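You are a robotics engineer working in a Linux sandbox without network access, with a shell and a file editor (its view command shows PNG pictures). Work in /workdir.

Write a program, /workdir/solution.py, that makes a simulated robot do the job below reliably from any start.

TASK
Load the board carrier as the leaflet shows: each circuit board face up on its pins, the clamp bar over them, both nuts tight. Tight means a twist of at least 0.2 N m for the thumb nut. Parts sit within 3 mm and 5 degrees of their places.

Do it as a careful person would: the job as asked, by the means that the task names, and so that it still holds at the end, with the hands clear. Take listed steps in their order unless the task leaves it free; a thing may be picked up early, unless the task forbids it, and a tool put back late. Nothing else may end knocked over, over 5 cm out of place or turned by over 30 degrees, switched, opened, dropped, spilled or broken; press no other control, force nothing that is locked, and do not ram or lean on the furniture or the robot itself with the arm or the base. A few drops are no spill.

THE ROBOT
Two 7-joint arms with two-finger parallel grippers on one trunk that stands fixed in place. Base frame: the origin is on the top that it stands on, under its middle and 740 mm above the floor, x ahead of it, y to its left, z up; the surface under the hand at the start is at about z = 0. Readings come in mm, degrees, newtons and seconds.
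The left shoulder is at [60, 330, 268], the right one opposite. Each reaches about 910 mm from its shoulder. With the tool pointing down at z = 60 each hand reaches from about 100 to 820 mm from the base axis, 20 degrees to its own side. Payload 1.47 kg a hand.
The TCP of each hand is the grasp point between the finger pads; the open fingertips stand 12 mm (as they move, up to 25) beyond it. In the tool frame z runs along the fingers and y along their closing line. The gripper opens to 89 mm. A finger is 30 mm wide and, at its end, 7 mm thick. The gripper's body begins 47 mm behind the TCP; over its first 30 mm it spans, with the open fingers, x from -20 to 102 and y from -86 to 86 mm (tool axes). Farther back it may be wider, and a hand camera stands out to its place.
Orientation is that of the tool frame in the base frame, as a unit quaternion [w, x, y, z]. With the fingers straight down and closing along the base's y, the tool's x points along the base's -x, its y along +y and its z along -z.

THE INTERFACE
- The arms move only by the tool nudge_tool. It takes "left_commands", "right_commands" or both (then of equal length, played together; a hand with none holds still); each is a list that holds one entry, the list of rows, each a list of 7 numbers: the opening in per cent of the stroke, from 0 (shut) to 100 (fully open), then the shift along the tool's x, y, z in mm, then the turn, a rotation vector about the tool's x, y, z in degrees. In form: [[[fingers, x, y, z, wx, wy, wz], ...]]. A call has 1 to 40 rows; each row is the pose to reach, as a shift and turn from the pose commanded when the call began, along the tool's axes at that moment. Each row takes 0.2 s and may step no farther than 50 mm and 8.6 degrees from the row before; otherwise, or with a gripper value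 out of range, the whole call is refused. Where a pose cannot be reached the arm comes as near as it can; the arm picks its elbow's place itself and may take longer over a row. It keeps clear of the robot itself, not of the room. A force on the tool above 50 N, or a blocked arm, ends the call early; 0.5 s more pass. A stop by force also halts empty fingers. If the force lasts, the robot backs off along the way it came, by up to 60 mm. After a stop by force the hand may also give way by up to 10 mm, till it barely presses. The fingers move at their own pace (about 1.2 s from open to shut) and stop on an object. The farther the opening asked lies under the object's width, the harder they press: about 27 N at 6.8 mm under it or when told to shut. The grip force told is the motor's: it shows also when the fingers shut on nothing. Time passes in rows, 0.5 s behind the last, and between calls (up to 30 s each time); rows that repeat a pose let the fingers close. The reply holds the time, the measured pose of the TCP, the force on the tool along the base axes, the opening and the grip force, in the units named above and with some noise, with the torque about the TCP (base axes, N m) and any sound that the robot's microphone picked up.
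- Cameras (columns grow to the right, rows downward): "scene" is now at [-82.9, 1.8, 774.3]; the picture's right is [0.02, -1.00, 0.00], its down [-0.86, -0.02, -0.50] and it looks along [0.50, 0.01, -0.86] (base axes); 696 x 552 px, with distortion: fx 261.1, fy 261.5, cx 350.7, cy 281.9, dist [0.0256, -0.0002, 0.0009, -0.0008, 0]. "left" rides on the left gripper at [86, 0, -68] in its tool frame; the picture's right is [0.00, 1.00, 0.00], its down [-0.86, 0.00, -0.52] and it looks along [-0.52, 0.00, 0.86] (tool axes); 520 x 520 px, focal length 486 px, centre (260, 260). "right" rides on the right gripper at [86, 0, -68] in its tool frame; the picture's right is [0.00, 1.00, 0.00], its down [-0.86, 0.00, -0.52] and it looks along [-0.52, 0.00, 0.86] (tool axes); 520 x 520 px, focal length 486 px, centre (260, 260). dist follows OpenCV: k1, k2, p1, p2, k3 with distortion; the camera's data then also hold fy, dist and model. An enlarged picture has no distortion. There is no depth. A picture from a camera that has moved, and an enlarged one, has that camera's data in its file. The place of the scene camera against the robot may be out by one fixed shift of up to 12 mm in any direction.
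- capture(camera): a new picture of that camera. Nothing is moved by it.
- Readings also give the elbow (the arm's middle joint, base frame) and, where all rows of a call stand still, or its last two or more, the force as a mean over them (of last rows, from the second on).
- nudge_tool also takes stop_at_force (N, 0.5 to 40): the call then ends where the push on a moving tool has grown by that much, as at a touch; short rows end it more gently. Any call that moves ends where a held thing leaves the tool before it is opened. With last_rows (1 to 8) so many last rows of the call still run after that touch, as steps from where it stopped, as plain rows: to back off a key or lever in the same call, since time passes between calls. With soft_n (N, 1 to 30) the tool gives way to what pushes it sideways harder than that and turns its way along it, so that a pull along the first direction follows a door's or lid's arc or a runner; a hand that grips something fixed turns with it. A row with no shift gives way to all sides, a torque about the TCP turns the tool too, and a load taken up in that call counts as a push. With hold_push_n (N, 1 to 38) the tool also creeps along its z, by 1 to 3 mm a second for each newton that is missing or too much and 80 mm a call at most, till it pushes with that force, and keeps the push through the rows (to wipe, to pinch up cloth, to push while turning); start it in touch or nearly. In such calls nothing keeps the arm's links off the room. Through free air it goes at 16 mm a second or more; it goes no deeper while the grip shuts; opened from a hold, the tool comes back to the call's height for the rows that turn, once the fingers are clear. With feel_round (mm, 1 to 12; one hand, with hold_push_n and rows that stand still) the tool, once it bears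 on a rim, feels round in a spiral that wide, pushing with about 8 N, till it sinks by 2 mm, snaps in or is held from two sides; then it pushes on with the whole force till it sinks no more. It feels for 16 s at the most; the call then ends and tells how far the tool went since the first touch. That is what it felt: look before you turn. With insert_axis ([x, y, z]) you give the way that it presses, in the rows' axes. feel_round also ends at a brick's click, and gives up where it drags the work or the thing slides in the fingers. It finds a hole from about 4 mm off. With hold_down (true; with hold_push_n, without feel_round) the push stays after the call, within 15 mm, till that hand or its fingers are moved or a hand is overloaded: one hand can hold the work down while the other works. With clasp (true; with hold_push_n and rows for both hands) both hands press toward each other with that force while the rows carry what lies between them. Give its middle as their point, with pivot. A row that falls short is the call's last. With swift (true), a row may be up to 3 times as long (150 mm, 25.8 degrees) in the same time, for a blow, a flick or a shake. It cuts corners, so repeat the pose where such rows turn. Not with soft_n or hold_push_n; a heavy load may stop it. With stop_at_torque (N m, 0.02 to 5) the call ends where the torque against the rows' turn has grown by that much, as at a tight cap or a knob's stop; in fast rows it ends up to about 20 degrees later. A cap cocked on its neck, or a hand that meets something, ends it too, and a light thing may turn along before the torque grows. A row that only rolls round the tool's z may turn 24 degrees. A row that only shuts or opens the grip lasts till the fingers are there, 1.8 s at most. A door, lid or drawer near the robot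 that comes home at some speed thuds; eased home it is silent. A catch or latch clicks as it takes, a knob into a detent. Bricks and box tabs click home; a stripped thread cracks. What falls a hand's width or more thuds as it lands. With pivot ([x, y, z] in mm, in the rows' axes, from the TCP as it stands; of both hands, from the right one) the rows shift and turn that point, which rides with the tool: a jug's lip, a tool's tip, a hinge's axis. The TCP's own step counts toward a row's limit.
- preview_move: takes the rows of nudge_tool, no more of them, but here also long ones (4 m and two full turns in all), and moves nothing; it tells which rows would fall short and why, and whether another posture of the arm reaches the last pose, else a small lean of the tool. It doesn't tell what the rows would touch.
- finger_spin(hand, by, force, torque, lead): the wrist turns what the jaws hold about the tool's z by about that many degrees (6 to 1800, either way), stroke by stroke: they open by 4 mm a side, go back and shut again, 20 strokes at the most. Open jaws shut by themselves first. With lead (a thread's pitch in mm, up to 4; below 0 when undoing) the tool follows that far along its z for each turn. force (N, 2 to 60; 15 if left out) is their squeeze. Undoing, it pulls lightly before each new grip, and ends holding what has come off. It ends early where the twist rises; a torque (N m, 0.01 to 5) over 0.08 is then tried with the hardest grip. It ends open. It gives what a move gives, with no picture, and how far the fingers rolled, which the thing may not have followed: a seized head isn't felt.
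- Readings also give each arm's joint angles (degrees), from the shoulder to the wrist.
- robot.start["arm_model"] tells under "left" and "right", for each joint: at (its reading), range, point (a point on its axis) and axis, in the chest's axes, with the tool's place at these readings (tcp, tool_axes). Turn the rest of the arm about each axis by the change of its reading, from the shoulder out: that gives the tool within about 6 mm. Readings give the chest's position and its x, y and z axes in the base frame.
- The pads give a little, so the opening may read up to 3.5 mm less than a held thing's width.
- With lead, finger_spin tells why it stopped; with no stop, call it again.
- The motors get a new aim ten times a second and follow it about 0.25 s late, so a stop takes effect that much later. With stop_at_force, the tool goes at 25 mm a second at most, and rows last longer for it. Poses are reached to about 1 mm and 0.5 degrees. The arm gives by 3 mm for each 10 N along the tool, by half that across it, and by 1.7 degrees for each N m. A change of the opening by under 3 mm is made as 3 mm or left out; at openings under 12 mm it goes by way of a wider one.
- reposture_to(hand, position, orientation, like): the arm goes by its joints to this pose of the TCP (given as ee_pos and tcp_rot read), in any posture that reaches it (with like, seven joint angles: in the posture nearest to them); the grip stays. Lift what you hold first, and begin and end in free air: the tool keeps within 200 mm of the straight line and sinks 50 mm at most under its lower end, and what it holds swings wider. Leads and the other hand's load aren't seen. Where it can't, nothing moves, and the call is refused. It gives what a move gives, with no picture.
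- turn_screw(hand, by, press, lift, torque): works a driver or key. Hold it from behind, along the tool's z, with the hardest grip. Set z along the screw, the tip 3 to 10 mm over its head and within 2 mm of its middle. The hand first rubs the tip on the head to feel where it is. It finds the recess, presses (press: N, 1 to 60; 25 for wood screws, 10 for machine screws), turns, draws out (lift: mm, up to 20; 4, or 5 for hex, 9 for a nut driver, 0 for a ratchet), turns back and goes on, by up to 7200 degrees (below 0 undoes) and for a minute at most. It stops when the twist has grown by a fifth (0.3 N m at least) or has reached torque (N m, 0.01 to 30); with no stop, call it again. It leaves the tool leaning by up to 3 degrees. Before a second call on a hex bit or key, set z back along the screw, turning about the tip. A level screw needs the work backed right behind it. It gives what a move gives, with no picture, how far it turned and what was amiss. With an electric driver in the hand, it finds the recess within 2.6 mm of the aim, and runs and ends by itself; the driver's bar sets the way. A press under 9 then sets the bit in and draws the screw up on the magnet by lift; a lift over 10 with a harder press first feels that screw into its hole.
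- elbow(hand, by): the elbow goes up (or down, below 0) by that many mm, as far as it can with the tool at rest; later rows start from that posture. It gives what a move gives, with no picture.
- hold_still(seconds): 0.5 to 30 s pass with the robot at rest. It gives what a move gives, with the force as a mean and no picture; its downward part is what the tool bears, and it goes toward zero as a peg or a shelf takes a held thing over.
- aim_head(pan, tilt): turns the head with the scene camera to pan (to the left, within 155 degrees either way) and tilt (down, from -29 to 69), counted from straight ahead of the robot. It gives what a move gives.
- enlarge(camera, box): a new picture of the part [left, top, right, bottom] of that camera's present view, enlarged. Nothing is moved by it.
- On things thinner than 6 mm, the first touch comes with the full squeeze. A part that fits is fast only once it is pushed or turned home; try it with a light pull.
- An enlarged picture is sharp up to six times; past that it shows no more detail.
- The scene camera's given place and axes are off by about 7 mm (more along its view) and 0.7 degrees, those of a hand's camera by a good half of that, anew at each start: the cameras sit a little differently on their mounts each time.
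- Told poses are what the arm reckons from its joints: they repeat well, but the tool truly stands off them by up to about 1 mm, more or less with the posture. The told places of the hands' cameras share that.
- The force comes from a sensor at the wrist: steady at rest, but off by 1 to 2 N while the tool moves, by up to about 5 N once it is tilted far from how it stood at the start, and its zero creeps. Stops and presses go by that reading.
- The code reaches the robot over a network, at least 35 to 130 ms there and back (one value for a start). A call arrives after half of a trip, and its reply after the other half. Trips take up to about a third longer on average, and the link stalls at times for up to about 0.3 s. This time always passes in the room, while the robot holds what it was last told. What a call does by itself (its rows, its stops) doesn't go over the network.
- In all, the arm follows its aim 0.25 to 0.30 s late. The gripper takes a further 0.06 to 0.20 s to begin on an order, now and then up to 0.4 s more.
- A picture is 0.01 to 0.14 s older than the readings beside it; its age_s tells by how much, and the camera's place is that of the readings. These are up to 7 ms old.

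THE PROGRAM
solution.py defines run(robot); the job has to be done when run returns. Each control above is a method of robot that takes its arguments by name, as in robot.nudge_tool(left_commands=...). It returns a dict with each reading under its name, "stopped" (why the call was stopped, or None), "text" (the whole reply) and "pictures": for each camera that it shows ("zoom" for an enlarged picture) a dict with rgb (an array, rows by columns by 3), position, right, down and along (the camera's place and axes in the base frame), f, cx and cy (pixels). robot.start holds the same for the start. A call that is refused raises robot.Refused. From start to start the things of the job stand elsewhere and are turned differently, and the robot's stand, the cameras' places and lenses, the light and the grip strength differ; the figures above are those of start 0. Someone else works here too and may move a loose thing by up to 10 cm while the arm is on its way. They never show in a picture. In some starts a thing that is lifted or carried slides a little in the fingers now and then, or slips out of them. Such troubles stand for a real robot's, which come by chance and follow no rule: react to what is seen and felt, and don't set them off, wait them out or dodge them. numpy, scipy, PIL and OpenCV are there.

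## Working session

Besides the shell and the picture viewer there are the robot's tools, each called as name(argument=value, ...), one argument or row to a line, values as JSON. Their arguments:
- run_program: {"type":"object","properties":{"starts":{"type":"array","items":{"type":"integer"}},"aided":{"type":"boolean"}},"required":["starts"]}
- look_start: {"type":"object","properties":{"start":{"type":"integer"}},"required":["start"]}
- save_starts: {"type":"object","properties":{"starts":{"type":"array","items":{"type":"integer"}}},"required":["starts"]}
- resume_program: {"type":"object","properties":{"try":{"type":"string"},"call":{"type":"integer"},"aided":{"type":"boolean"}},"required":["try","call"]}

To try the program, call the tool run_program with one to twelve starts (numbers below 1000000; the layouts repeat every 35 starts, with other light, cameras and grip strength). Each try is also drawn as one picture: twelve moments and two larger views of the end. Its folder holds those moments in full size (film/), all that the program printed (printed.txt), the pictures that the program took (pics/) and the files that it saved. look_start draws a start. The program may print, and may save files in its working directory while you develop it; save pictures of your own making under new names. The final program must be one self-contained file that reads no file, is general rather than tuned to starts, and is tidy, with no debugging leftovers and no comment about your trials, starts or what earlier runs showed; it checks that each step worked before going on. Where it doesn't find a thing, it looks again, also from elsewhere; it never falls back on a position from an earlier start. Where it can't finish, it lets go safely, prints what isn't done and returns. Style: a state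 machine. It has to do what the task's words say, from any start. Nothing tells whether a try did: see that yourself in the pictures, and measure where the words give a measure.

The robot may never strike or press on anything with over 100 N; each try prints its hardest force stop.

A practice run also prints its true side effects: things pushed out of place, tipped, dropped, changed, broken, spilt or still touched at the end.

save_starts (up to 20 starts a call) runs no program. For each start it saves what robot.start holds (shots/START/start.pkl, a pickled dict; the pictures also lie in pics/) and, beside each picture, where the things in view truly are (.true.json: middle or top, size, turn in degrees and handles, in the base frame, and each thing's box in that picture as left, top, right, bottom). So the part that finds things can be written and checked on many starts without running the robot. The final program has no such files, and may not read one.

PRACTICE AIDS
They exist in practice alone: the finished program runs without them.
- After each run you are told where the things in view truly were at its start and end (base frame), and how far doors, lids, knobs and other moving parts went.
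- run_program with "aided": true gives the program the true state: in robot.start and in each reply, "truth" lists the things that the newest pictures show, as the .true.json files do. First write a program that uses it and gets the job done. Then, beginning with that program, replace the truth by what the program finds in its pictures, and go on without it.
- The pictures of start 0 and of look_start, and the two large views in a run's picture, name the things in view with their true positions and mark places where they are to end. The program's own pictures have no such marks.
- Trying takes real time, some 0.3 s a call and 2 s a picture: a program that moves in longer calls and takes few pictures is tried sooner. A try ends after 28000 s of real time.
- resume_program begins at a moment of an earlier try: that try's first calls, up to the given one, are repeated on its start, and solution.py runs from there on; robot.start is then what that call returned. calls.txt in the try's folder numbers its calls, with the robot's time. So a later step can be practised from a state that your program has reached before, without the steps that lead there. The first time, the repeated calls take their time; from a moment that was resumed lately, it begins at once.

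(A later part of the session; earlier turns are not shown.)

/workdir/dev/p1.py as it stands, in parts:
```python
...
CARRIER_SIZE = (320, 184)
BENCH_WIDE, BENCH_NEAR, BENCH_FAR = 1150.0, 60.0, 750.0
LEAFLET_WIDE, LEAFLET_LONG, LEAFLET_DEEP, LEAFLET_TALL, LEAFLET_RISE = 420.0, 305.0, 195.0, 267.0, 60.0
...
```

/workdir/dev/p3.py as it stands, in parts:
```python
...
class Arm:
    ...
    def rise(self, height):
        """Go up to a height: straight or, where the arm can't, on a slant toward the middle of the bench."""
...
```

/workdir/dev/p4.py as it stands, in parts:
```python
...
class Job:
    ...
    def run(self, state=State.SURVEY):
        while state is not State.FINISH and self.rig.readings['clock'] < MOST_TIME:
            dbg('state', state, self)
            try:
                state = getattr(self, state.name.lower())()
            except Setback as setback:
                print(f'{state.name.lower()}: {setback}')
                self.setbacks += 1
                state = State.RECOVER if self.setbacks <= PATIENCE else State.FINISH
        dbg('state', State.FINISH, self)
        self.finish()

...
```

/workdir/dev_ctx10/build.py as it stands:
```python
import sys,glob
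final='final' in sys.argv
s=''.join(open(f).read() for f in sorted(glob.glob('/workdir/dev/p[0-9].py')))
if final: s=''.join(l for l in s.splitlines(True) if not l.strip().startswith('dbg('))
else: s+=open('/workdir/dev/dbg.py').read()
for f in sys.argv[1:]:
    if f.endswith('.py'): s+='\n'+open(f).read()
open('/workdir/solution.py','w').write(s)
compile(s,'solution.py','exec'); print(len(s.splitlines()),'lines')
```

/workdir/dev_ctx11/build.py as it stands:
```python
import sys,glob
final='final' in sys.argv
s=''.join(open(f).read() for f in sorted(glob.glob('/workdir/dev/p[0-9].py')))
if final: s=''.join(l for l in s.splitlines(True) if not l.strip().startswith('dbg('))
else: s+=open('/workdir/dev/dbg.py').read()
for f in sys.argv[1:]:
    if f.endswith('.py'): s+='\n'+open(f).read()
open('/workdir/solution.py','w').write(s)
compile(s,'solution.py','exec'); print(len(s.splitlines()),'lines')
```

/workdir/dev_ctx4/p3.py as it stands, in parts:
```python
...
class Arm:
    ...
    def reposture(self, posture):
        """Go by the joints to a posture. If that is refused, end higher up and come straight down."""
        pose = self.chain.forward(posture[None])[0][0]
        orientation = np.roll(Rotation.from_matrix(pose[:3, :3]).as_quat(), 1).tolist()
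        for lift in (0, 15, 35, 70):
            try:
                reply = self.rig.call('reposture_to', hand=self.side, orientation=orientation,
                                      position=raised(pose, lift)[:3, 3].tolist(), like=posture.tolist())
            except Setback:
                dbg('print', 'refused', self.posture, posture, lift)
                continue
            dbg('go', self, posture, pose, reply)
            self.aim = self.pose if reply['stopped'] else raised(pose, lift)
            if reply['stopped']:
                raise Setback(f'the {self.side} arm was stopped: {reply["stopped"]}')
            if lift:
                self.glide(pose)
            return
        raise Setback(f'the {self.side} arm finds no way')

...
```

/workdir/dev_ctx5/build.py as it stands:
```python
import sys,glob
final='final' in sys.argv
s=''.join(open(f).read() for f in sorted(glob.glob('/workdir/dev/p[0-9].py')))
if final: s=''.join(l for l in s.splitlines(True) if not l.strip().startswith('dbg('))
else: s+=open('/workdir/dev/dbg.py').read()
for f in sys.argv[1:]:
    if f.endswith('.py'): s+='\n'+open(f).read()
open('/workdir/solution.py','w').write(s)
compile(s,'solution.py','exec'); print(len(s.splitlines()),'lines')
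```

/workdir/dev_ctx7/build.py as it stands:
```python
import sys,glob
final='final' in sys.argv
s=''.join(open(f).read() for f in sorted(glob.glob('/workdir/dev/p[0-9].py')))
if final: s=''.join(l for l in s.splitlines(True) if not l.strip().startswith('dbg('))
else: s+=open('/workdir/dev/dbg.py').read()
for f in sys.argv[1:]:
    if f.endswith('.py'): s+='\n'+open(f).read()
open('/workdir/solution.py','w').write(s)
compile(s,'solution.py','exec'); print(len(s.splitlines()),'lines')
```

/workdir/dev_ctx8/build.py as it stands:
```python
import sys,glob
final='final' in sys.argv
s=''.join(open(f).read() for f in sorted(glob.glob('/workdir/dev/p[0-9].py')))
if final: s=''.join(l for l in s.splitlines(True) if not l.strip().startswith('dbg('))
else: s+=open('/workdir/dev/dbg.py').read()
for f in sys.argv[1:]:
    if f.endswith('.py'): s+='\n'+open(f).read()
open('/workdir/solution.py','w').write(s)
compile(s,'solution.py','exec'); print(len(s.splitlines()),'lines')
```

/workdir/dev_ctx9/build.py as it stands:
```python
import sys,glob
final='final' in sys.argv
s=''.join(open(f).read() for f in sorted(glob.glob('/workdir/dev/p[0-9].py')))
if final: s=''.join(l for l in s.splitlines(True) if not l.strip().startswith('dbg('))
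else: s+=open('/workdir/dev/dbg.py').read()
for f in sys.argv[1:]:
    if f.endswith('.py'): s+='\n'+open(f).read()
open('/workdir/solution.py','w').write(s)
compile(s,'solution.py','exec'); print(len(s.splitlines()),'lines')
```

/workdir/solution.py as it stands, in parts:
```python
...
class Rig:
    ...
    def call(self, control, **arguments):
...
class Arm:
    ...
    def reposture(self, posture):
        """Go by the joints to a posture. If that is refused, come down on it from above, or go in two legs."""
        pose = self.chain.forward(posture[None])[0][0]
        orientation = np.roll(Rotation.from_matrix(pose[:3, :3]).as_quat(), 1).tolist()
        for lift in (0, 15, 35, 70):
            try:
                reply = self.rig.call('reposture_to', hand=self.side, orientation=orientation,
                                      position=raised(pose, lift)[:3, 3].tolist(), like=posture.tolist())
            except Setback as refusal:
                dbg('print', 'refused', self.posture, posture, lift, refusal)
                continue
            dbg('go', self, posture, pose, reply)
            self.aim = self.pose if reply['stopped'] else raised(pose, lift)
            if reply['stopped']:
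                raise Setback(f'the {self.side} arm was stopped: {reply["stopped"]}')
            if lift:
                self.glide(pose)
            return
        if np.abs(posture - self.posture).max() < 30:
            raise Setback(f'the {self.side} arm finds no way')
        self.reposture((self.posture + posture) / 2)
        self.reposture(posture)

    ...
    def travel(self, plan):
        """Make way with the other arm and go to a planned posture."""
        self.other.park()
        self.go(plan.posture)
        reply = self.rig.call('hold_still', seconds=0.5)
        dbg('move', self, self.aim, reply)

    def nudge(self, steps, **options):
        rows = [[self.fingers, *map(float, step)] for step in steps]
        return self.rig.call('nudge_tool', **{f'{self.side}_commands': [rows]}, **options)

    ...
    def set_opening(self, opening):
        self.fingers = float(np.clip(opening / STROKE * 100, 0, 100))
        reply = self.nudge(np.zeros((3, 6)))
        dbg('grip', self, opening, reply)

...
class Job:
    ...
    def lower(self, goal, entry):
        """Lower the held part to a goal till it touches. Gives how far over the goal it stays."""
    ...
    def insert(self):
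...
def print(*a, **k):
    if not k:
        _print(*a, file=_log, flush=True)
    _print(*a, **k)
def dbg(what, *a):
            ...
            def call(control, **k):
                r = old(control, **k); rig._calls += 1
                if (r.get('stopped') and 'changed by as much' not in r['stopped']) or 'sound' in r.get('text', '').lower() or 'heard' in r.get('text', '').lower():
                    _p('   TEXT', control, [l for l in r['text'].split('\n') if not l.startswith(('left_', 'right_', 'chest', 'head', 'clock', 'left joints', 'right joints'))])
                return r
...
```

```bash
cd /workdir; grep -vE "^   (go|move|grip) " runs/049_start288/log.txt | cut -c1-200 | head -70
```

```text
RESUMED 203.0 203.3
STATE HUNT square board on pad 4 t=203 call 0
   cands v001_left [('square', 268, 147, 32, 7, 0.36, 0.36), ('square', 268, 147, 31, 6, 0.36, 0.36), ('square', 268, 147, 32, 7, 0.36, 0.36), ('square', 235, 72, 19, 10, 0.37, 0.35)]
   cands v002_left [('square', 241, 3, 16, 4, 0.43, 0.37), ('square', 243, 4, 18, 2, 0.35, 0.31), ('square', 255, 146, 10, 1, 0.44, 0.31), ('square', 254, 146, 9, 1, 0.44, 0.3)]
   cands v003_left [('square', 341, 103, 21, 27, 0.89, 0.86), ('square', 339, 102, 28, 37, 0.52, 0.5), ('square_overturned', 342, 104, 20, 27, 0.88, 0.84), ('square_overturned', 342, 104, 20, 27, 0.88
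   fit square v003_left [341.4  103.48  21.23] yaw -95.00 tilt 27.10 score 0.86 seen 1.00
STATE APPROACH square board on pad 4 t=223 call 12
   pick [(15.0, 'left', (180, 15, 8), 7.5)]
   cands v004_left [('square', 341, 102, 23, 26, 0.79, 0.77), ('square', 341, 102, 22, 26, 0.79, 0.77), ('square', 341, 102, 22, 26, 0.79, 0.77), ('square', 341, 103, 22, 28, 0.64, 0.61)]
   fit square v004_left [340.53 102.3   22.51] yaw -93.79 tilt 26.14 score 0.77 seen 1.00
STATE GRASP square board on pad 4 t=229 call 16
   fit between v005_left [340.53 102.4   22.16] yaw -93.79 tilt 25.24 score 0.86 seen 1.00
   bite 8.777323123284383
STATE CARRY square board on pad 4 t=239 call 22
STATE INSERT square board on pad 4 t=242 call 24
   fit held v006_left [310.51 -24.48  71.45] yaw -97.73 tilt 0.95 score 1.00 seen 0.78
   slid [ 0.02 -0.41 -0.97  0.73  0.66 -0.9 ]
   fit carrier v006_left [285.52  35.97  11.55] yaw -97.12 tilt 0.25 score 0.99 seen 0.23
   height 2.1848599250168483
STATE VERIFY square board on pad 4 t=249 call 29
   fit carrier v007_left [285.74  35.95  11.34] yaw -97.03 tilt 0.18 score 0.90 seen 0.23
   fit placed v007_left [305.9  -68.53  23.27] yaw -96.84 tilt 1.31 score 1.00 seen 1.00
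   placed 0.45276360436750696 1.3254747994940004 0.33265564109741774
STATE FINISH square board on pad 4 t=249 call 30
Not done: the square board on pad 5 isn't in place; the narrow board on pad 6 isn't in place; the large board on pad 7 isn't in place; the small board on pad 8 isn't in place; the clamp bar isn't in p
```

```bash
cd /workdir && python - <<'E'
import sys; sys.path.insert(0,'/workdir/dev'); from ed import *
sub(p3,"""            except Setback as refusal:
                dbg('print', 'refused', self.posture, posture, lift, refusal)
""","""            except Setback:
                dbg('print', 'refused', self.posture, posture, lift, __import__('sys').exc_info()[1])
""")
sub(p3,"""        reply = self.rig.call('hold_still', seconds=0.5)
        dbg('move', self, self.aim, reply)""","""        self.rig.call('hold_still', seconds=0.5)
        dbg('move', self, self.aim, self.rig.readings)""")
sub(p3,"""        reply = self.nudge(np.zeros((3, 6)))
        dbg('grip', self, opening, reply)""","""        self.nudge(np.zeros((3, 6)))
        dbg('grip', self, opening, self.rig.readings)""")
E
cat > dev/lint.py <<'E'
import ast,re,sys,collections
s=open('/workdir/solution.py').read(); t=ast.parse(s)
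for i,l in enumerate(s.splitlines(),1):
    if len(l)>120: print('long',i,len(l),l.strip()[:60])
    if l!=l.rstrip(): print('trailing',i)
loads=collections.Counter(n.id for n in ast.walk(t) if isinstance(n,ast.Name) and isinstance(n.ctx,ast.Load))
attrs=collections.Counter(n.attr for n in ast.walk(t) if isinstance(n,ast.Attribute) and isinstance(n.ctx,ast.Load))
states={x.lower() for x in re.findall(r'(\w+) = auto',s)}
for n in t.body:
    if isinstance(n,(ast.Import,ast.ImportFrom)):
        for a in n.names:
            if not loads[a.asname or a.name]: print('unused import',a.name)
    if isinstance(n,ast.Assign):
        for x in ast.walk(n):
            if isinstance(x,ast.Name) and isinstance(x.ctx,ast.Store) and not loads[x.id]: print('unused global',x.id)
for n in ast.walk(t):
    if isinstance(n,(ast.FunctionDef,ast.ClassDef)) and not loads[n.name] and not attrs[n.name] and n.name not in states and not n.name.startswith('__'): print('unused def',n.name)
    if isinstance(n,ast.Attribute) and isinstance(n.ctx,ast.Store) and not attrs[n.attr]: print('unused attr',n.attr)
    if isinstance(n,ast.ClassDef):
        for x in n.body:
            if isinstance(x,ast.AnnAssign) and not attrs[x.target.id]: print('unused field',n.name,x.target.id)
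    if isinstance(n,ast.FunctionDef):
        st={x.id for x in ast.walk(n) if isinstance(x,ast.Name) and isinstance(x.ctx,ast.Store)}|{a.arg for a in n.args.args}|{x.name for x in ast.walk(n) if isinstance(x,ast.ExceptHandler) and x.name}
        ld={x.id for x in ast.walk(n) if isinstance(x,ast.Name) and isinstance(x.ctx,ast.Load)}
        for v in st-ld-{'_','self'}: print('unused local',n.name,v)
print('dbg' in s, len(s.splitlines()))
E
python dev/build.py final && python dev/lint.py; python -m pyflakes solution.py 2>&1 | head; python -m pycodestyle --max-line-length=120 solution.py 2>&1 | head
```

```text
1851 lines
unused global BENCH_NEAR
unused local outline camera
False 1851
python3.13: No module named pyflakes
python3.13: No module named pycodestyle
```

```bash
cd /workdir && python - <<'E'
import sys; sys.path.insert(0,'/workdir/dev'); from ed import *
sub(p1,"BENCH_WIDE, BENCH_NEAR, BENCH_FAR = 1150.0, 60.0, 750.0","BENCH_WIDE, BENCH_FAR = 1150.0, 750.0")
sub(p4,"""            except Setback as setback:
                print(f'{state.name.lower()}: {setback}')""","""            except (Setback, cv2.error, np.linalg.LinAlgError) as setback:
                print(f'{state.name.lower()}: {setback}')""")
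E
python dev/build.py final && python dev/lint.py; python dev/build.py
rm -rf dev_ctx12; cp -r dev dev_ctx12; df -h /workdir | tail -1
```

```text
1851 lines
unused local outline camera
False 1851
1954 lines
/dev/vda        252G   15G   67G  19% /
```

run_program(
  starts=[325,333,335,337,346,349,324,342,317,320,323,341],
)

```text
start 325: the program ran to its end; ended at 732 s after 438 calls; force stops 0; side effects: none; picture: runs/050_start325/film.png
truly, at the start (base frame, mm): board carrier middle [272.0, 141.0, 20.0], turned -3.0 degrees; narrow circuit board middle [363.0, 507.0, 16.0], turned -89.0 degrees; large circuit board middle [195.0, -75.0, 16.0], turned -108.0 degrees; small circuit board middle [267.0, 504.0, 16.0], turned -89.0 degrees; square circuit board middle [365.0, 423.0, 16.0], turned -89.0 degrees; square circuit board middle [287.0, -105.0, 16.0], turned 72.0 degrees; narrow circuit board middle [170.0, -155.0, 16.0], turned 72.0 degrees; large circuit board middle [269.0, 420.0, 16.0], turned 91.0 degrees; small circuit board middle [261.0, -185.0, 16.0], turned 72.0 degrees; clamp bar middle [490.0, 176.0, 6.0], turned -91.0 degrees; thumb nut middle [312.0, 327.0, 9.0], turned -113.0 degrees; thumb nut middle [460.0, -52.0, 9.0], turned 143.0 degrees; leaflet middle [634.0, 203.0, 133.0], turned -87.0 degrees; board rest middle [316.0, 463.0, 8.0], turned -89.0 degrees; board rest middle [228.0, -130.0, 8.0], turned -108.0 degrees
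truly, at the end (base frame, mm): board carrier middle [271.0, 141.0, 20.0], turned -3.0 degrees; narrow circuit board middle [165.0, 191.0, 22.0], turned -3.0 degrees; large circuit board middle [235.0, 187.0, 22.0], turned -3.0 degrees; small circuit board middle [304.0, 172.0, 22.0], turned -3.0 degrees; square circuit board middle [374.0, 168.0, 22.0], turned -3.0 degrees; square circuit board middle [169.0, 114.0, 22.0], turned 177.0 degrees; narrow circuit board middle [238.0, 98.0, 22.0], turned 177.0 degrees; large circuit board middle [308.0, 94.0, 22.0], turned 177.0 degrees; small circuit board middle [379.0, 102.0, 22.0], turned 177.0 degrees; clamp bar middle [272.0, 141.0, 29.0], turned 177.0 degrees; thumb nut middle [126.0, 149.0, 44.0], turned 3.0 degrees; thumb nut middle [417.0, 132.0, 43.0], turned -180.0 degrees; leaflet middle [634.0, 203.0, 133.0], turned -87.0 degrees
The carrier is loaded.

start 333: the program ran to its end; ended at 646 s after 389 calls; force stops 0; side effects: none; picture: runs/050_start333/film.png
truly, at the start (base frame, mm): board carrier middle [367.0, 111.0, 20.0], turned 80.0 degrees; narrow circuit board middle [331.0, 445.0, 16.0], turned -116.0 degrees; large circuit board middle [312.0, -129.0, 16.0], turned -94.0 degrees; square circuit board middle [295.0, 370.0, 16.0], turned -116.0 degrees; square circuit board middle [408.0, -135.0, 16.0], turned 86.0 degrees; narrow circuit board middle [307.0, -213.0, 16.0], turned 86.0 degrees; small circuit board middle [403.0, -219.0, 16.0], turned 86.0 degrees; clamp bar middle [185.0, 127.0, 6.0], turned -100.0 degrees; thumb nut middle [518.0, 43.0, 9.0], turned -92.0 degrees; thumb nut middle [508.0, -179.0, 9.0], turned -144.0 degrees; leaflet middle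 [663.0, 134.0, 133.0], turned -89.0 degrees; board rest middle [357.0, -174.0, 8.0], turned -94.0 degrees; board rest middle [270.0, 429.0, 8.0], turned -116.0 degrees
truly, at the end (base frame, mm): board carrier middle [366.0, 111.0, 20.0], turned 80.0 degrees; narrow circuit board middle [304.0, 11.0, 22.0], turned 80.0 degrees; large circuit board middle [316.0, 80.0, 22.0], turned 80.0 degrees; small circuit board middle [340.0, 147.0, 22.0], turned 80.0 degrees; square circuit board middle [352.0, 216.0, 22.0], turned 80.0 degrees; square circuit board middle [381.0, 6.0, 22.0], turned -100.0 degrees; narrow circuit board middle [404.0, 73.0, 22.0], turned -100.0 degrees; large circuit board middle [417.0, 141.0, 22.0], turned -100.0 degrees; small circuit board middle [418.0, 212.0, 22.0], turned -101.0 degrees; clamp bar middle [366.0, 111.0, 29.0], turned -100.0 degrees; thumb nut middle [392.0, 254.0, 43.0], turned -48.0 degrees; thumb nut middle [340.0, -33.0, 44.0], turned -12.0 degrees; leaflet middle [663.0, 134.0, 133.0], turned -89.0 degrees
The carrier is loaded.

start 335: the program ran to its end; ended at 649 s after 394 calls; force stops 0; side effects: none; picture: runs/050_start335/film.png
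truly, at the start (base frame, mm): board carrier middle [320.0, -24.0, 20.0], turned -90.0 degrees; narrow circuit board middle [274.0, 338.0, 16.0], turned -72.0 degrees; large circuit board middle [209.0, -308.0, 16.0], turned -87.0 degrees; small circuit board middle [183.0, 308.0, 16.0], turned -72.0 degrees; square circuit board middle [300.0, 258.0, 16.0], turned -72.0 degrees; square circuit board middle [304.0, -303.0, 16.0], turned 93.0 degrees; narrow circuit board middle [213.0, -392.0, 16.0], turned 93.0 degrees; large circuit board middle [209.0, 228.0, 16.0], turned 108.0 degrees; small circuit board middle [309.0, -387.0, 16.0], turned 93.0 degrees; clamp bar middle [484.0, -34.0, 6.0], turned -99.0 degrees; thumb nut middle [437.0, 305.0, 9.0], turned 62.0 degrees; thumb nut middle [442.0, -381.0, 9.0], turned -41.0 degrees; leaflet middle [651.0, -21.0, 133.0], turned -94.0 degrees; board rest middle [259.0, -347.0, 8.0], turned -87.0 degrees; board rest middle [241.0, 283.0, 8.0], turned -72.0 degrees
truly, at the end (base frame, mm): board carrier middle [320.0, -24.0, 20.0], turned -90.0 degrees; narrow circuit board middle [364.0, 86.0, 22.0], turned -90.0 degrees; large circuit board middle [364.0, 16.0, 22.0], turned -90.0 degrees; small circuit board middle [353.0, -54.0, 22.0], turned -90.0 degrees; square circuit board middle [354.0, -124.0, 22.0], turned -90.0 degrees; square circuit board middle [287.0, 77.0, 22.0], turned 90.0 degrees; narrow circuit board middle [276.0, 7.0, 22.0], turned 90.0 degrees; large circuit board middle [276.0, -63.0, 22.0], turned 90.0 degrees; small circuit board middle [288.0, -133.0, 22.0], turned 90.0 degrees; clamp bar middle [321.0, -23.0, 29.0], turned -90.0 degrees; thumb nut middle [319.0, 122.0, 44.0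], turned 140.0 degrees; thumb nut middle [321.0, -170.0, 43.0], turned 11.0 degrees
The carrier is loaded.

start 337: the program ran to its end; ended at 664 s after 406 calls; force stops 0; side effects: none; picture: runs/050_start337/film.png
truly, at the start (base frame, mm): board carrier middle [246.0, -35.0, 20.0], turned 143.0 degrees; narrow circuit board middle [409.0, 287.0, 16.0], turned -90.0 degrees; large circuit board middle [245.0, -286.0, 16.0], turned -96.0 degrees; small circuit board middle [313.0, 287.0, 16.0], turned -90.0 degrees; square circuit board middle [409.0, 203.0, 16.0], turned -90.0 degrees; square circuit board middle [340.0, -296.0, 16.0], turned 84.0 degrees; narrow circuit board middle [236.0, -370.0, 16.0], turned 84.0 degrees; large circuit board middle [313.0, 203.0, 16.0], turned 90.0 degrees; small circuit board middle [332.0, -379.0, 16.0], turned 84.0 degrees; clamp bar middle [465.0, -31.0, 6.0], turned -88.0 degrees; thumb nut middle [353.0, 393.0, 9.0], turned 180.0 degrees; thumb nut middle [516.0, -248.0, 9.0], turned -174.0 degrees; leaflet middle [630.0, 56.0, 133.0], turned -96.0 degrees; board rest middle [361.0, 245.0, 8.0], turned -90.0 degrees; board rest middle [288.0, -333.0, 8.0], turned -96.0 degrees
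truly, at the end (base frame, mm): board carrier middle [246.0, -35.0, 20.0], turned 143.0 degrees; narrow circuit board middle [307.0, -136.0, 22.0], turned 143.0 degrees; large circuit board middle [251.0, -94.0, 22.0], turned 143.0 degrees; small circuit board middle [201.0, -43.0, 22.0], turned 143.0 degrees; square circuit board middle [146.0, -1.0, 22.0], turned 143.0 degrees; square circuit board middle [347.0, -70.0, 22.0], turned -37.0 degrees; narrow circuit board middle [298.0, -18.0, 22.0], turned -37.0 degrees; large circuit board middle [242.0, 23.0, 22.0], turned -37.0 degrees; small circuit board middle [179.0, 57.0, 22.0], turned -37.0 degrees; clamp bar middle [246.0, -35.0, 28.0], turned -37.0 degrees; thumb nut middle [130.0, 53.0, 43.0], turned 163.0 degrees; thumb nut middle [363.0, -123.0, 43.0], turned -96.0 degrees
The carrier is loaded.

start 346: the program ran to its end; ended at 1084 s after 741 calls; force stops 0; side effects: none; picture: runs/050_start346/film.png
truly, at the start (base frame, mm): board carrier middle [217.0, 63.0, 20.0], turned -89.0 degrees; narrow circuit board middle [345.0, 392.0, 16.0], turned -126.0 degrees; large circuit board middle [246.0, -188.0, 16.0], turned -105.0 degrees; small circuit board middle [267.0, 448.0, 16.0], turned -126.0 degrees; square circuit board middle [296.0, 324.0, 16.0], turned -126.0 degrees; square circuit board middle [339.0, -212.0, 16.0], turned 75.0 degrees; narrow circuit board middle [225.0, -269.0, 16.0], turned 75.0 degrees; large circuit board middle [218.0, 380.0, 16.0], turned 54.0 degrees; small circuit board middle [318.0, -293.0, 16.0], turned 75.0 degrees; clamp bar middle [426.0, 75.0, 6.0], turned -90.0 degrees; thumb nut middle [365.0, 228.0, 9.0], turned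 101.0 degrees; thumb nut middle [440.0, -201.0, 9.0], turned -126.0 degrees; leaflet middle [580.0, 90.0, 133.0], turned -97.0 degrees; board rest middle [282.0, -240.0, 8.0], turned -105.0 degrees; board rest middle [282.0, 386.0, 8.0], turned -126.0 degrees
truly, at the end (base frame, mm): board carrier middle [217.0, 62.0, 20.0], turned -89.0 degrees; narrow circuit board middle [259.0, 172.0, 22.0], turned -89.0 degrees; large circuit board middle [261.0, 102.0, 22.0], turned -89.0 degrees; small circuit board middle [251.0, 32.0, 22.0], turned -89.0 degrees; square circuit board middle [252.0, -38.0, 22.0], turned -89.0 degrees; square circuit board middle [183.0, 163.0, 22.0], turned 91.0 degrees; narrow circuit board middle [173.0, 93.0, 22.0], turned 90.0 degrees; large circuit board middle [174.0, 23.0, 22.0], turned 91.0 degrees; small circuit board middle [186.0, -47.0, 22.0], turned 91.0 degrees; clamp bar middle [217.0, 62.0, 29.0], turned -89.0 degrees; thumb nut middle [215.0, 208.0, 44.0], turned -118.0 degrees; thumb nut middle [219.0, -84.0, 43.0], turned -51.0 degrees; leaflet middle [580.0, 90.0, 133.0], turned -97.0 degrees
insert: the left hand fell short: stopped in row 4 (left hand): the held thing left the tool; the commanded pose is now the measured one
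carry: the left arm was stopped: stopped (left hand): the held thing left the tool; the commanded pose is now the measured one
The carrier is loaded.

start 349: the program ran to its end; ended at 618 s after 377 calls; force stops 0; side effects: none; picture: runs/050_start349/film.png
truly, at the start (base frame, mm): board carrier middle [258.0, 120.0, 20.0], turned -100.0 degrees; narrow circuit board middle [335.0, 489.0, 16.0], turned -74.0 degrees; large circuit board middle [236.0, -118.0, 16.0], turned -90.0 degrees; square circuit board middle [358.0, 409.0, 16.0], turned -74.0 degrees; square circuit board middle [332.0, -118.0, 16.0], turned 90.0 degrees; narrow circuit board middle [236.0, -202.0, 16.0], turned 90.0 degrees; large circuit board middle [266.0, 382.0, 16.0], turned 106.0 degrees; small circuit board middle [332.0, -202.0, 16.0], turned 90.0 degrees; clamp bar middle [418.0, 66.0, 6.0], turned -90.0 degrees; thumb nut middle [484.0, 355.0, 9.0], turned 46.0 degrees; thumb nut middle [417.0, -273.0, 9.0], turned -75.0 degrees; leaflet middle [577.0, 3.0, 133.0], turned -95.0 degrees; board rest middle [300.0, 436.0, 8.0], turned -74.0 degrees; board rest middle [284.0, -160.0, 8.0], turned -90.0 degrees
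truly, at the end (base frame, mm): board carrier middle [258.0, 120.0, 20.0], turned -100.0 degrees; narrow circuit board middle [321.0, 220.0, 22.0], turned -100.0 degrees; large circuit board middle [308.0, 151.0, 22.0], turned -100.0 degrees; small circuit board middle [285.0, 84.0, 22.0], turned -100.0 degrees; square circuit board middle [273.0, 15.0, 22.0], turned -100.0 degrees; square circuit board middle [243.0, 225.0, 22.0], turned 80.0 degrees; narrow circuit board middle [220.0, 158.0, 22.0], turned 80.0 degrees; large circuit board middle [208.0, 89.0, 22.0], turned 80.0 degrees; small circuit board middle [207.0, 19.0, 22.0], turned 80.0 degrees; clamp bar middle [259.0, 120.0, 29.0], turned -100.0 degrees; thumb nut middle [283.0, 264.0, 44.0], turned 168.0 degrees; thumb nut middle [233.0, -24.0, 43.0], turned 8.0 degrees
The carrier is loaded.

start 324: the program ran to its end; ended at 670 s after 400 calls; force stops 0; side effects: none; picture: runs/050_start324/film.png
truly, at the start (base frame, mm): board carrier middle [244.0, -58.0, 20.0], turned 170.0 degrees; narrow circuit board middle [347.0, 340.0, 16.0], turned -63.0 degrees; large circuit board middle [368.0, -267.0, 16.0], turned -90.0 degrees; small circuit board middle [262.0, 297.0, 16.0], turned -63.0 degrees; square circuit board middle [385.0, 265.0, 16.0], turned -63.0 degrees; square circuit board middle [464.0, -266.0, 16.0], turned 90.0 degrees; narrow circuit board middle [369.0, -351.0, 16.0], turned 90.0 degrees; large circuit board middle [299.0, 222.0, 16.0], turned 117.0 degrees; small circuit board middle [465.0, -350.0, 16.0], turned 90.0 degrees; clamp bar middle [514.0, 25.0, 6.0], turned -94.0 degrees; thumb nut middle [252.0, 123.0, 9.0], turned 137.0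 degrees; thumb nut middle [267.0, -335.0, 9.0], turned -133.0 degrees; board rest middle [417.0, -309.0, 8.0], turned -90.0 degrees; board rest middle [323.0, 281.0, 8.0], turned -63.0 degrees; leaflet middle [669.0, -42.0, 133.0], turned -90.0 degrees
truly, at the end (base frame, mm): board carrier middle [244.0, -58.0, 20.0], turned 170.0 degrees; narrow circuit board middle [344.0, -120.0, 22.0], turned 171.0 degrees; large circuit board middle [275.0, -109.0, 22.0], turned 170.0 degrees; small circuit board middle [208.0, -86.0, 22.0], turned 171.0 degrees; square circuit board middle [139.0, -74.0, 22.0], turned 170.0 degrees; square circuit board middle [349.0, -43.0, 22.0], turned -10.0 degrees; narrow circuit board middle [282.0, -20.0, 22.0], turned -10.0 degrees; large circuit board middle [213.0, -9.0, 22.0], turned -10.0 degrees; small circuit board middle [142.0, -8.0, 22.0], turned -10.0 degrees; clamp bar middle [244.0, -59.0, 29.0], turned 170.0 degrees; thumb nut middle [100.0, -34.0, 43.0], turned -174.0 degrees; thumb nut middle [388.0, -83.0, 44.0], turned -6.0 degrees
The carrier is loaded.

start 342: the program ran to its end; ended at 653 s after 396 calls; force stops 0; side effects: none; picture: runs/050_start342/film.png
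truly, at the start (base frame, mm): board carrier middle [273.0, 43.0, 20.0], turned -8.0 degrees; narrow circuit board middle [394.0, 442.0, 16.0], turned -87.0 degrees; large circuit board middle [316.0, -171.0, 16.0], turned -105.0 degrees; small circuit board middle [298.0, 437.0, 16.0], turned -87.0 degrees; square circuit board middle [399.0, 358.0, 16.0], turned -87.0 degrees; square circuit board middle [409.0, -196.0, 16.0], turned 75.0 degrees; narrow circuit board middle [295.0, -253.0, 16.0], turned 75.0 degrees; large circuit board middle [303.0, 353.0, 16.0], turned 93.0 degrees; small circuit board middle [388.0, -277.0, 16.0], turned 75.0 degrees; clamp bar middle [476.0, 75.0, 6.0], turned -90.0 degrees; thumb nut middle [273.0, 254.0, 9.0], turned 142.0 degrees; thumb nut middle [184.0, -159.0, 9.0], turned -24.0 degrees; board rest middle [349.0, 398.0, 8.0], turned -87.0 degrees; board rest middle [352.0, -224.0, 8.0], turned -105.0 degrees; leaflet middle [638.0, -55.0, 133.0], turned -83.0 degrees
truly, at the end (base frame, mm): board carrier middle [273.0, 43.0, 20.0], turned -8.0 degrees; narrow circuit board middle [172.0, 103.0, 22.0], turned -8.0 degrees; large circuit board middle [241.0, 93.0, 22.0], turned -8.0 degrees; small circuit board middle [309.0, 71.0, 22.0], turned -8.0 degrees; square circuit board middle [378.0, 62.0, 22.0], turned -8.0 degrees; square circuit board middle [169.0, 25.0, 22.0], turned 172.0 degrees; narrow circuit board middle [236.0, 4.0, 22.0], turned 172.0 degrees; large circuit board middle [305.0, -6.0, 22.0], turned 172.0 degrees; small circuit board middle [376.0, -5.0, 22.0], turned 172.0 degrees; clamp bar middle [273.0, 44.0, 29.0], turned 172.0 degrees; thumb nut middle [418.0, 22.0, 43.0], turned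 175.0 degrees; thumb nut middle [129.0, 64.0, 43.0], turned 56.0 degrees
The carrier is loaded.

start 317: the program ran to its end; ended at 678 s after 427 calls; force stops 0; side effects: none; picture: runs/050_start317/film.png
truly, at the start (base frame, mm): board carrier middle [292.0, -9.0, 20.0], turned -92.0 degrees; narrow circuit board middle [332.0, 302.0, 16.0], turned -90.0 degrees; large circuit board middle [186.0, -331.0, 16.0], turned -59.0 degrees; small circuit board middle [236.0, 302.0, 16.0], turned -90.0 degrees; square circuit board middle [332.0, 218.0, 16.0], turned -90.0 degrees; square circuit board middle [269.0, -282.0, 16.0], turned 121.0 degrees; narrow circuit board middle [229.0, -403.0, 16.0], turned 121.0 degrees; large circuit board middle [236.0, 218.0, 16.0], turned 90.0 degrees; small circuit board middle [312.0, -354.0, 16.0], turned 121.0 degrees; clamp bar middle [472.0, -97.0, 6.0], turned 89.0 degrees; thumb nut middle [348.0, 413.0, 9.0], turned 153.0 degrees; thumb nut middle [441.0, -294.0, 9.0], turned 113.0 degrees; leaflet middle [615.0, -39.0, 133.0], turned -91.0 degrees; board rest middle [284.0, 260.0, 8.0], turned -90.0 degrees; board rest middle [249.0, -343.0, 8.0], turned -59.0 degrees
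truly, at the end (base frame, mm): board carrier middle [292.0, -9.0, 20.0], turned -92.0 degrees; narrow circuit board middle [339.0, 98.0, 22.0], turned -92.0 degrees; large circuit board middle [337.0, 28.0, 22.0], turned -92.0 degrees; small circuit board middle [324.0, -41.0, 22.0], turned -92.0 degrees; square circuit board middle [322.0, -111.0, 22.0], turned -92.0 degrees; square circuit board middle [262.0, 93.0, 22.0], turned 88.0 degrees; narrow circuit board middle [249.0, 23.0, 22.0], turned 88.0 degrees; large circuit board middle [247.0, -46.0, 22.0], turned 88.0 degrees; small circuit board middle [256.0, -117.0, 22.0], turned 88.0 degrees; clamp bar middle [292.0, -9.0, 29.0], turned 88.0 degrees; thumb nut middle [296.0, 137.0, 44.0], turned -161.0 degrees; thumb nut middle [287.0, -155.0, 43.0], turned 172.0 degrees
grasp: the right hand fell short: stopped in row 4 (right hand): the held thing left the tool; the commanded pose is now the measured one
grasp: the right hand fell short: stopped in row 6 (right hand): the held thing left the tool; the commanded pose is now the measured one
The carrier is loaded.

start 320: the program ran to its end; ended at 830 s after 508 calls; force stops 0; side effects: none; picture: runs/050_start320/film.png
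truly, at the start (base frame, mm): board carrier middle [212.0, 84.0, 20.0], turned 88.0 degrees; narrow circuit board middle [486.0, 409.0, 16.0], turned -99.0 degrees; large circuit board middle [320.0, -187.0, 16.0], turned -82.0 degrees; small circuit board middle [392.0, 423.0, 16.0], turned -99.0 degrees; square circuit board middle [474.0, 326.0, 16.0], turned -99.0 degrees; square circuit board middle [416.0, -173.0, 16.0], turned 98.0 degrees; narrow circuit board middle [332.0, -270.0, 16.0], turned 98.0 degrees; large circuit board middle [379.0, 340.0, 16.0], turned 81.0 degrees; small circuit board middle [427.0, -256.0, 16.0], turned 98.0 degrees; clamp bar middle [420.0, 81.0, 6.0], turned -114.0 degrees; thumb nut middle [158.0, 346.0, 9.0], turned -32.0 degrees; thumb nut middle [228.0, -154.0, 9.0], turned 15.0 degrees; board rest middle [433.0, 374.0, 8.0], turned -99.0 degrees; leaflet middle [625.0, 45.0, 133.0], turned -87.0 degrees; board rest middle [374.0, -221.0, 8.0], turned -82.0 degrees
truly, at the end (base frame, mm): board carrier middle [211.0, 84.0, 20.0], turned 88.0 degrees; narrow circuit board middle [164.0, -24.0, 22.0], turned 88.0 degrees; large circuit board middle [166.0, 46.0, 22.0], turned 88.0 degrees; small circuit board middle [179.0, 116.0, 22.0], turned 88.0 degrees; square circuit board middle [182.0, 186.0, 22.0], turned 88.0 degrees; square circuit board middle [241.0, -18.0, 22.0], turned -92.0 degrees; narrow circuit board middle [254.0, 51.0, 22.0], turned -92.0 degrees; large circuit board middle [257.0, 121.0, 22.0], turned -92.0 degrees; small circuit board middle [249.0, 191.0, 22.0], turned -92.0 degrees; clamp bar middle [211.0, 83.0, 29.0], turned -92.0 degrees; thumb nut middle [217.0, 229.0, 43.0], turned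 66.0 degrees; thumb nut middle [206.0, -62.0, 43.0], turned 95.0 degrees
carry: the right arm was stopped: stopped (right hand): the held thing left the tool; the commanded pose is now the measured one
The carrier is loaded.

start 323: the program ran to its end; ended at 632 s after 376 calls; force stops 0; side effects: none; picture: runs/050_start323/film.png
truly, at the start (base frame, mm): board carrier middle [285.0, 35.0, 20.0], turned -97.0 degrees; narrow circuit board middle [307.0, 401.0, 16.0], turned -87.0 degrees; large circuit board middle [211.0, -215.0, 16.0], turned -92.0 degrees; small circuit board middle [212.0, 395.0, 16.0], turned -87.0 degrees; square circuit board middle [312.0, 317.0, 16.0], turned -87.0 degrees; square circuit board middle [307.0, -219.0, 16.0], turned 88.0 degrees; narrow circuit board middle [208.0, -299.0, 16.0], turned 88.0 degrees; large circuit board middle [217.0, 311.0, 16.0], turned 93.0 degrees; small circuit board middle [304.0, -303.0, 16.0], turned 88.0 degrees; clamp bar middle [431.0, 64.0, 6.0], turned -88.0 degrees; thumb nut middle [492.0, 301.0, 9.0], turned 147.0 degrees; thumb nut middle [431.0, -185.0, 9.0], turned 1.0 degrees; board rest middle [262.0, 356.0, 8.0], turned -87.0 degrees; leaflet middle [586.0, 12.0, 133.0], turned -87.0 degrees; board rest middle [258.0, -259.0, 8.0], turned -92.0 degrees
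truly, at the end (base frame, mm): board carrier middle [285.0, 35.0, 20.0], turned -97.0 degrees; narrow circuit board middle [342.0, 138.0, 22.0], turned -97.0 degrees; large circuit board middle [334.0, 68.0, 22.0], turned -97.0 degrees; small circuit board middle [315.0, 0.0, 22.0], turned -96.0 degrees; square circuit board middle [307.0, -69.0, 22.0], turned -97.0 degrees; square circuit board middle [264.0, 139.0, 22.0], turned 83.0 degrees; narrow circuit board middle [245.0, 70.0, 22.0], turned 83.0 degrees; large circuit board middle [237.0, 1.0, 22.0], turned 83.0 degrees; small circuit board middle [240.0, -70.0, 22.0], turned 83.0 degrees; clamp bar middle [286.0, 34.0, 28.0], turned -97.0 degrees; thumb nut middle [302.0, 180.0, 43.0], turned 177.0 degrees; thumb nut middle [269.0, -111.0, 43.0], turned 102.0 degrees
The carrier is loaded.

start 341: the program ran to its end; ended at 962 s after 583 calls; force stops 0; side effects: none; picture: runs/050_start341/film.png
truly, at the start (base frame, mm): board carrier middle [254.0, -35.0, 20.0], turned -168.0 degrees; narrow circuit board middle [344.0, 242.0, 16.0], turned -101.0 degrees; large circuit board middle [269.0, -229.0, 16.0], turned -97.0 degrees; small circuit board middle [250.0, 260.0, 16.0], turned -101.0 degrees; square circuit board middle [328.0, 159.0, 16.0], turned -101.0 degrees; square circuit board middle [364.0, -240.0, 16.0], turned 83.0 degrees; narrow circuit board middle [259.0, -312.0, 16.0], turned 83.0 degrees; large circuit board middle [234.0, 178.0, 16.0], turned 79.0 degrees; small circuit board middle [355.0, -324.0, 16.0], turned 83.0 degrees; clamp bar middle [490.0, 39.0, 6.0], turned 101.0 degrees; thumb nut middle [475.0, 258.0, 9.0], turned -164.0 degrees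; thumb nut middle [211.0, -468.0, 9.0], turned 42.0 degrees; board rest middle [312.0, -276.0, 8.0], turned -97.0 degrees; board rest middle [289.0, 210.0, 8.0], turned -101.0 degrees; leaflet middle [663.0, 54.0, 133.0], turned -91.0 degrees
truly, at the end (base frame, mm): board carrier middle [254.0, -35.0, 20.0], turned -168.0 degrees; narrow circuit board middle [370.0, -56.0, 22.0], turned -168.0 degrees; large circuit board middle [301.0, -70.0, 22.0], turned -168.0 degrees; small circuit board middle [231.0, -74.0, 22.0], turned -168.0 degrees; square circuit board middle [162.0, -88.0, 22.0], turned -168.0 degrees; square circuit board middle [346.0, 18.0, 22.0], turned 12.0 degrees; narrow circuit board middle [275.0, 14.0, 22.0], turned 12.0 degrees; large circuit board middle [207.0, 0.0, 22.0], turned 12.0 degrees; small circuit board middle [141.0, -25.0, 22.0], turned 12.0 degrees; clamp bar middle [255.0, -35.0, 29.0], turned -168.0 degrees; thumb nut middle [397.0, -5.0, 44.0], turned -108.0 degrees; thumb nut middle [111.0, -65.0, 43.0], turned -174.0 degrees
wind: there is no room to turn the second nut
The carrier is loaded.
```

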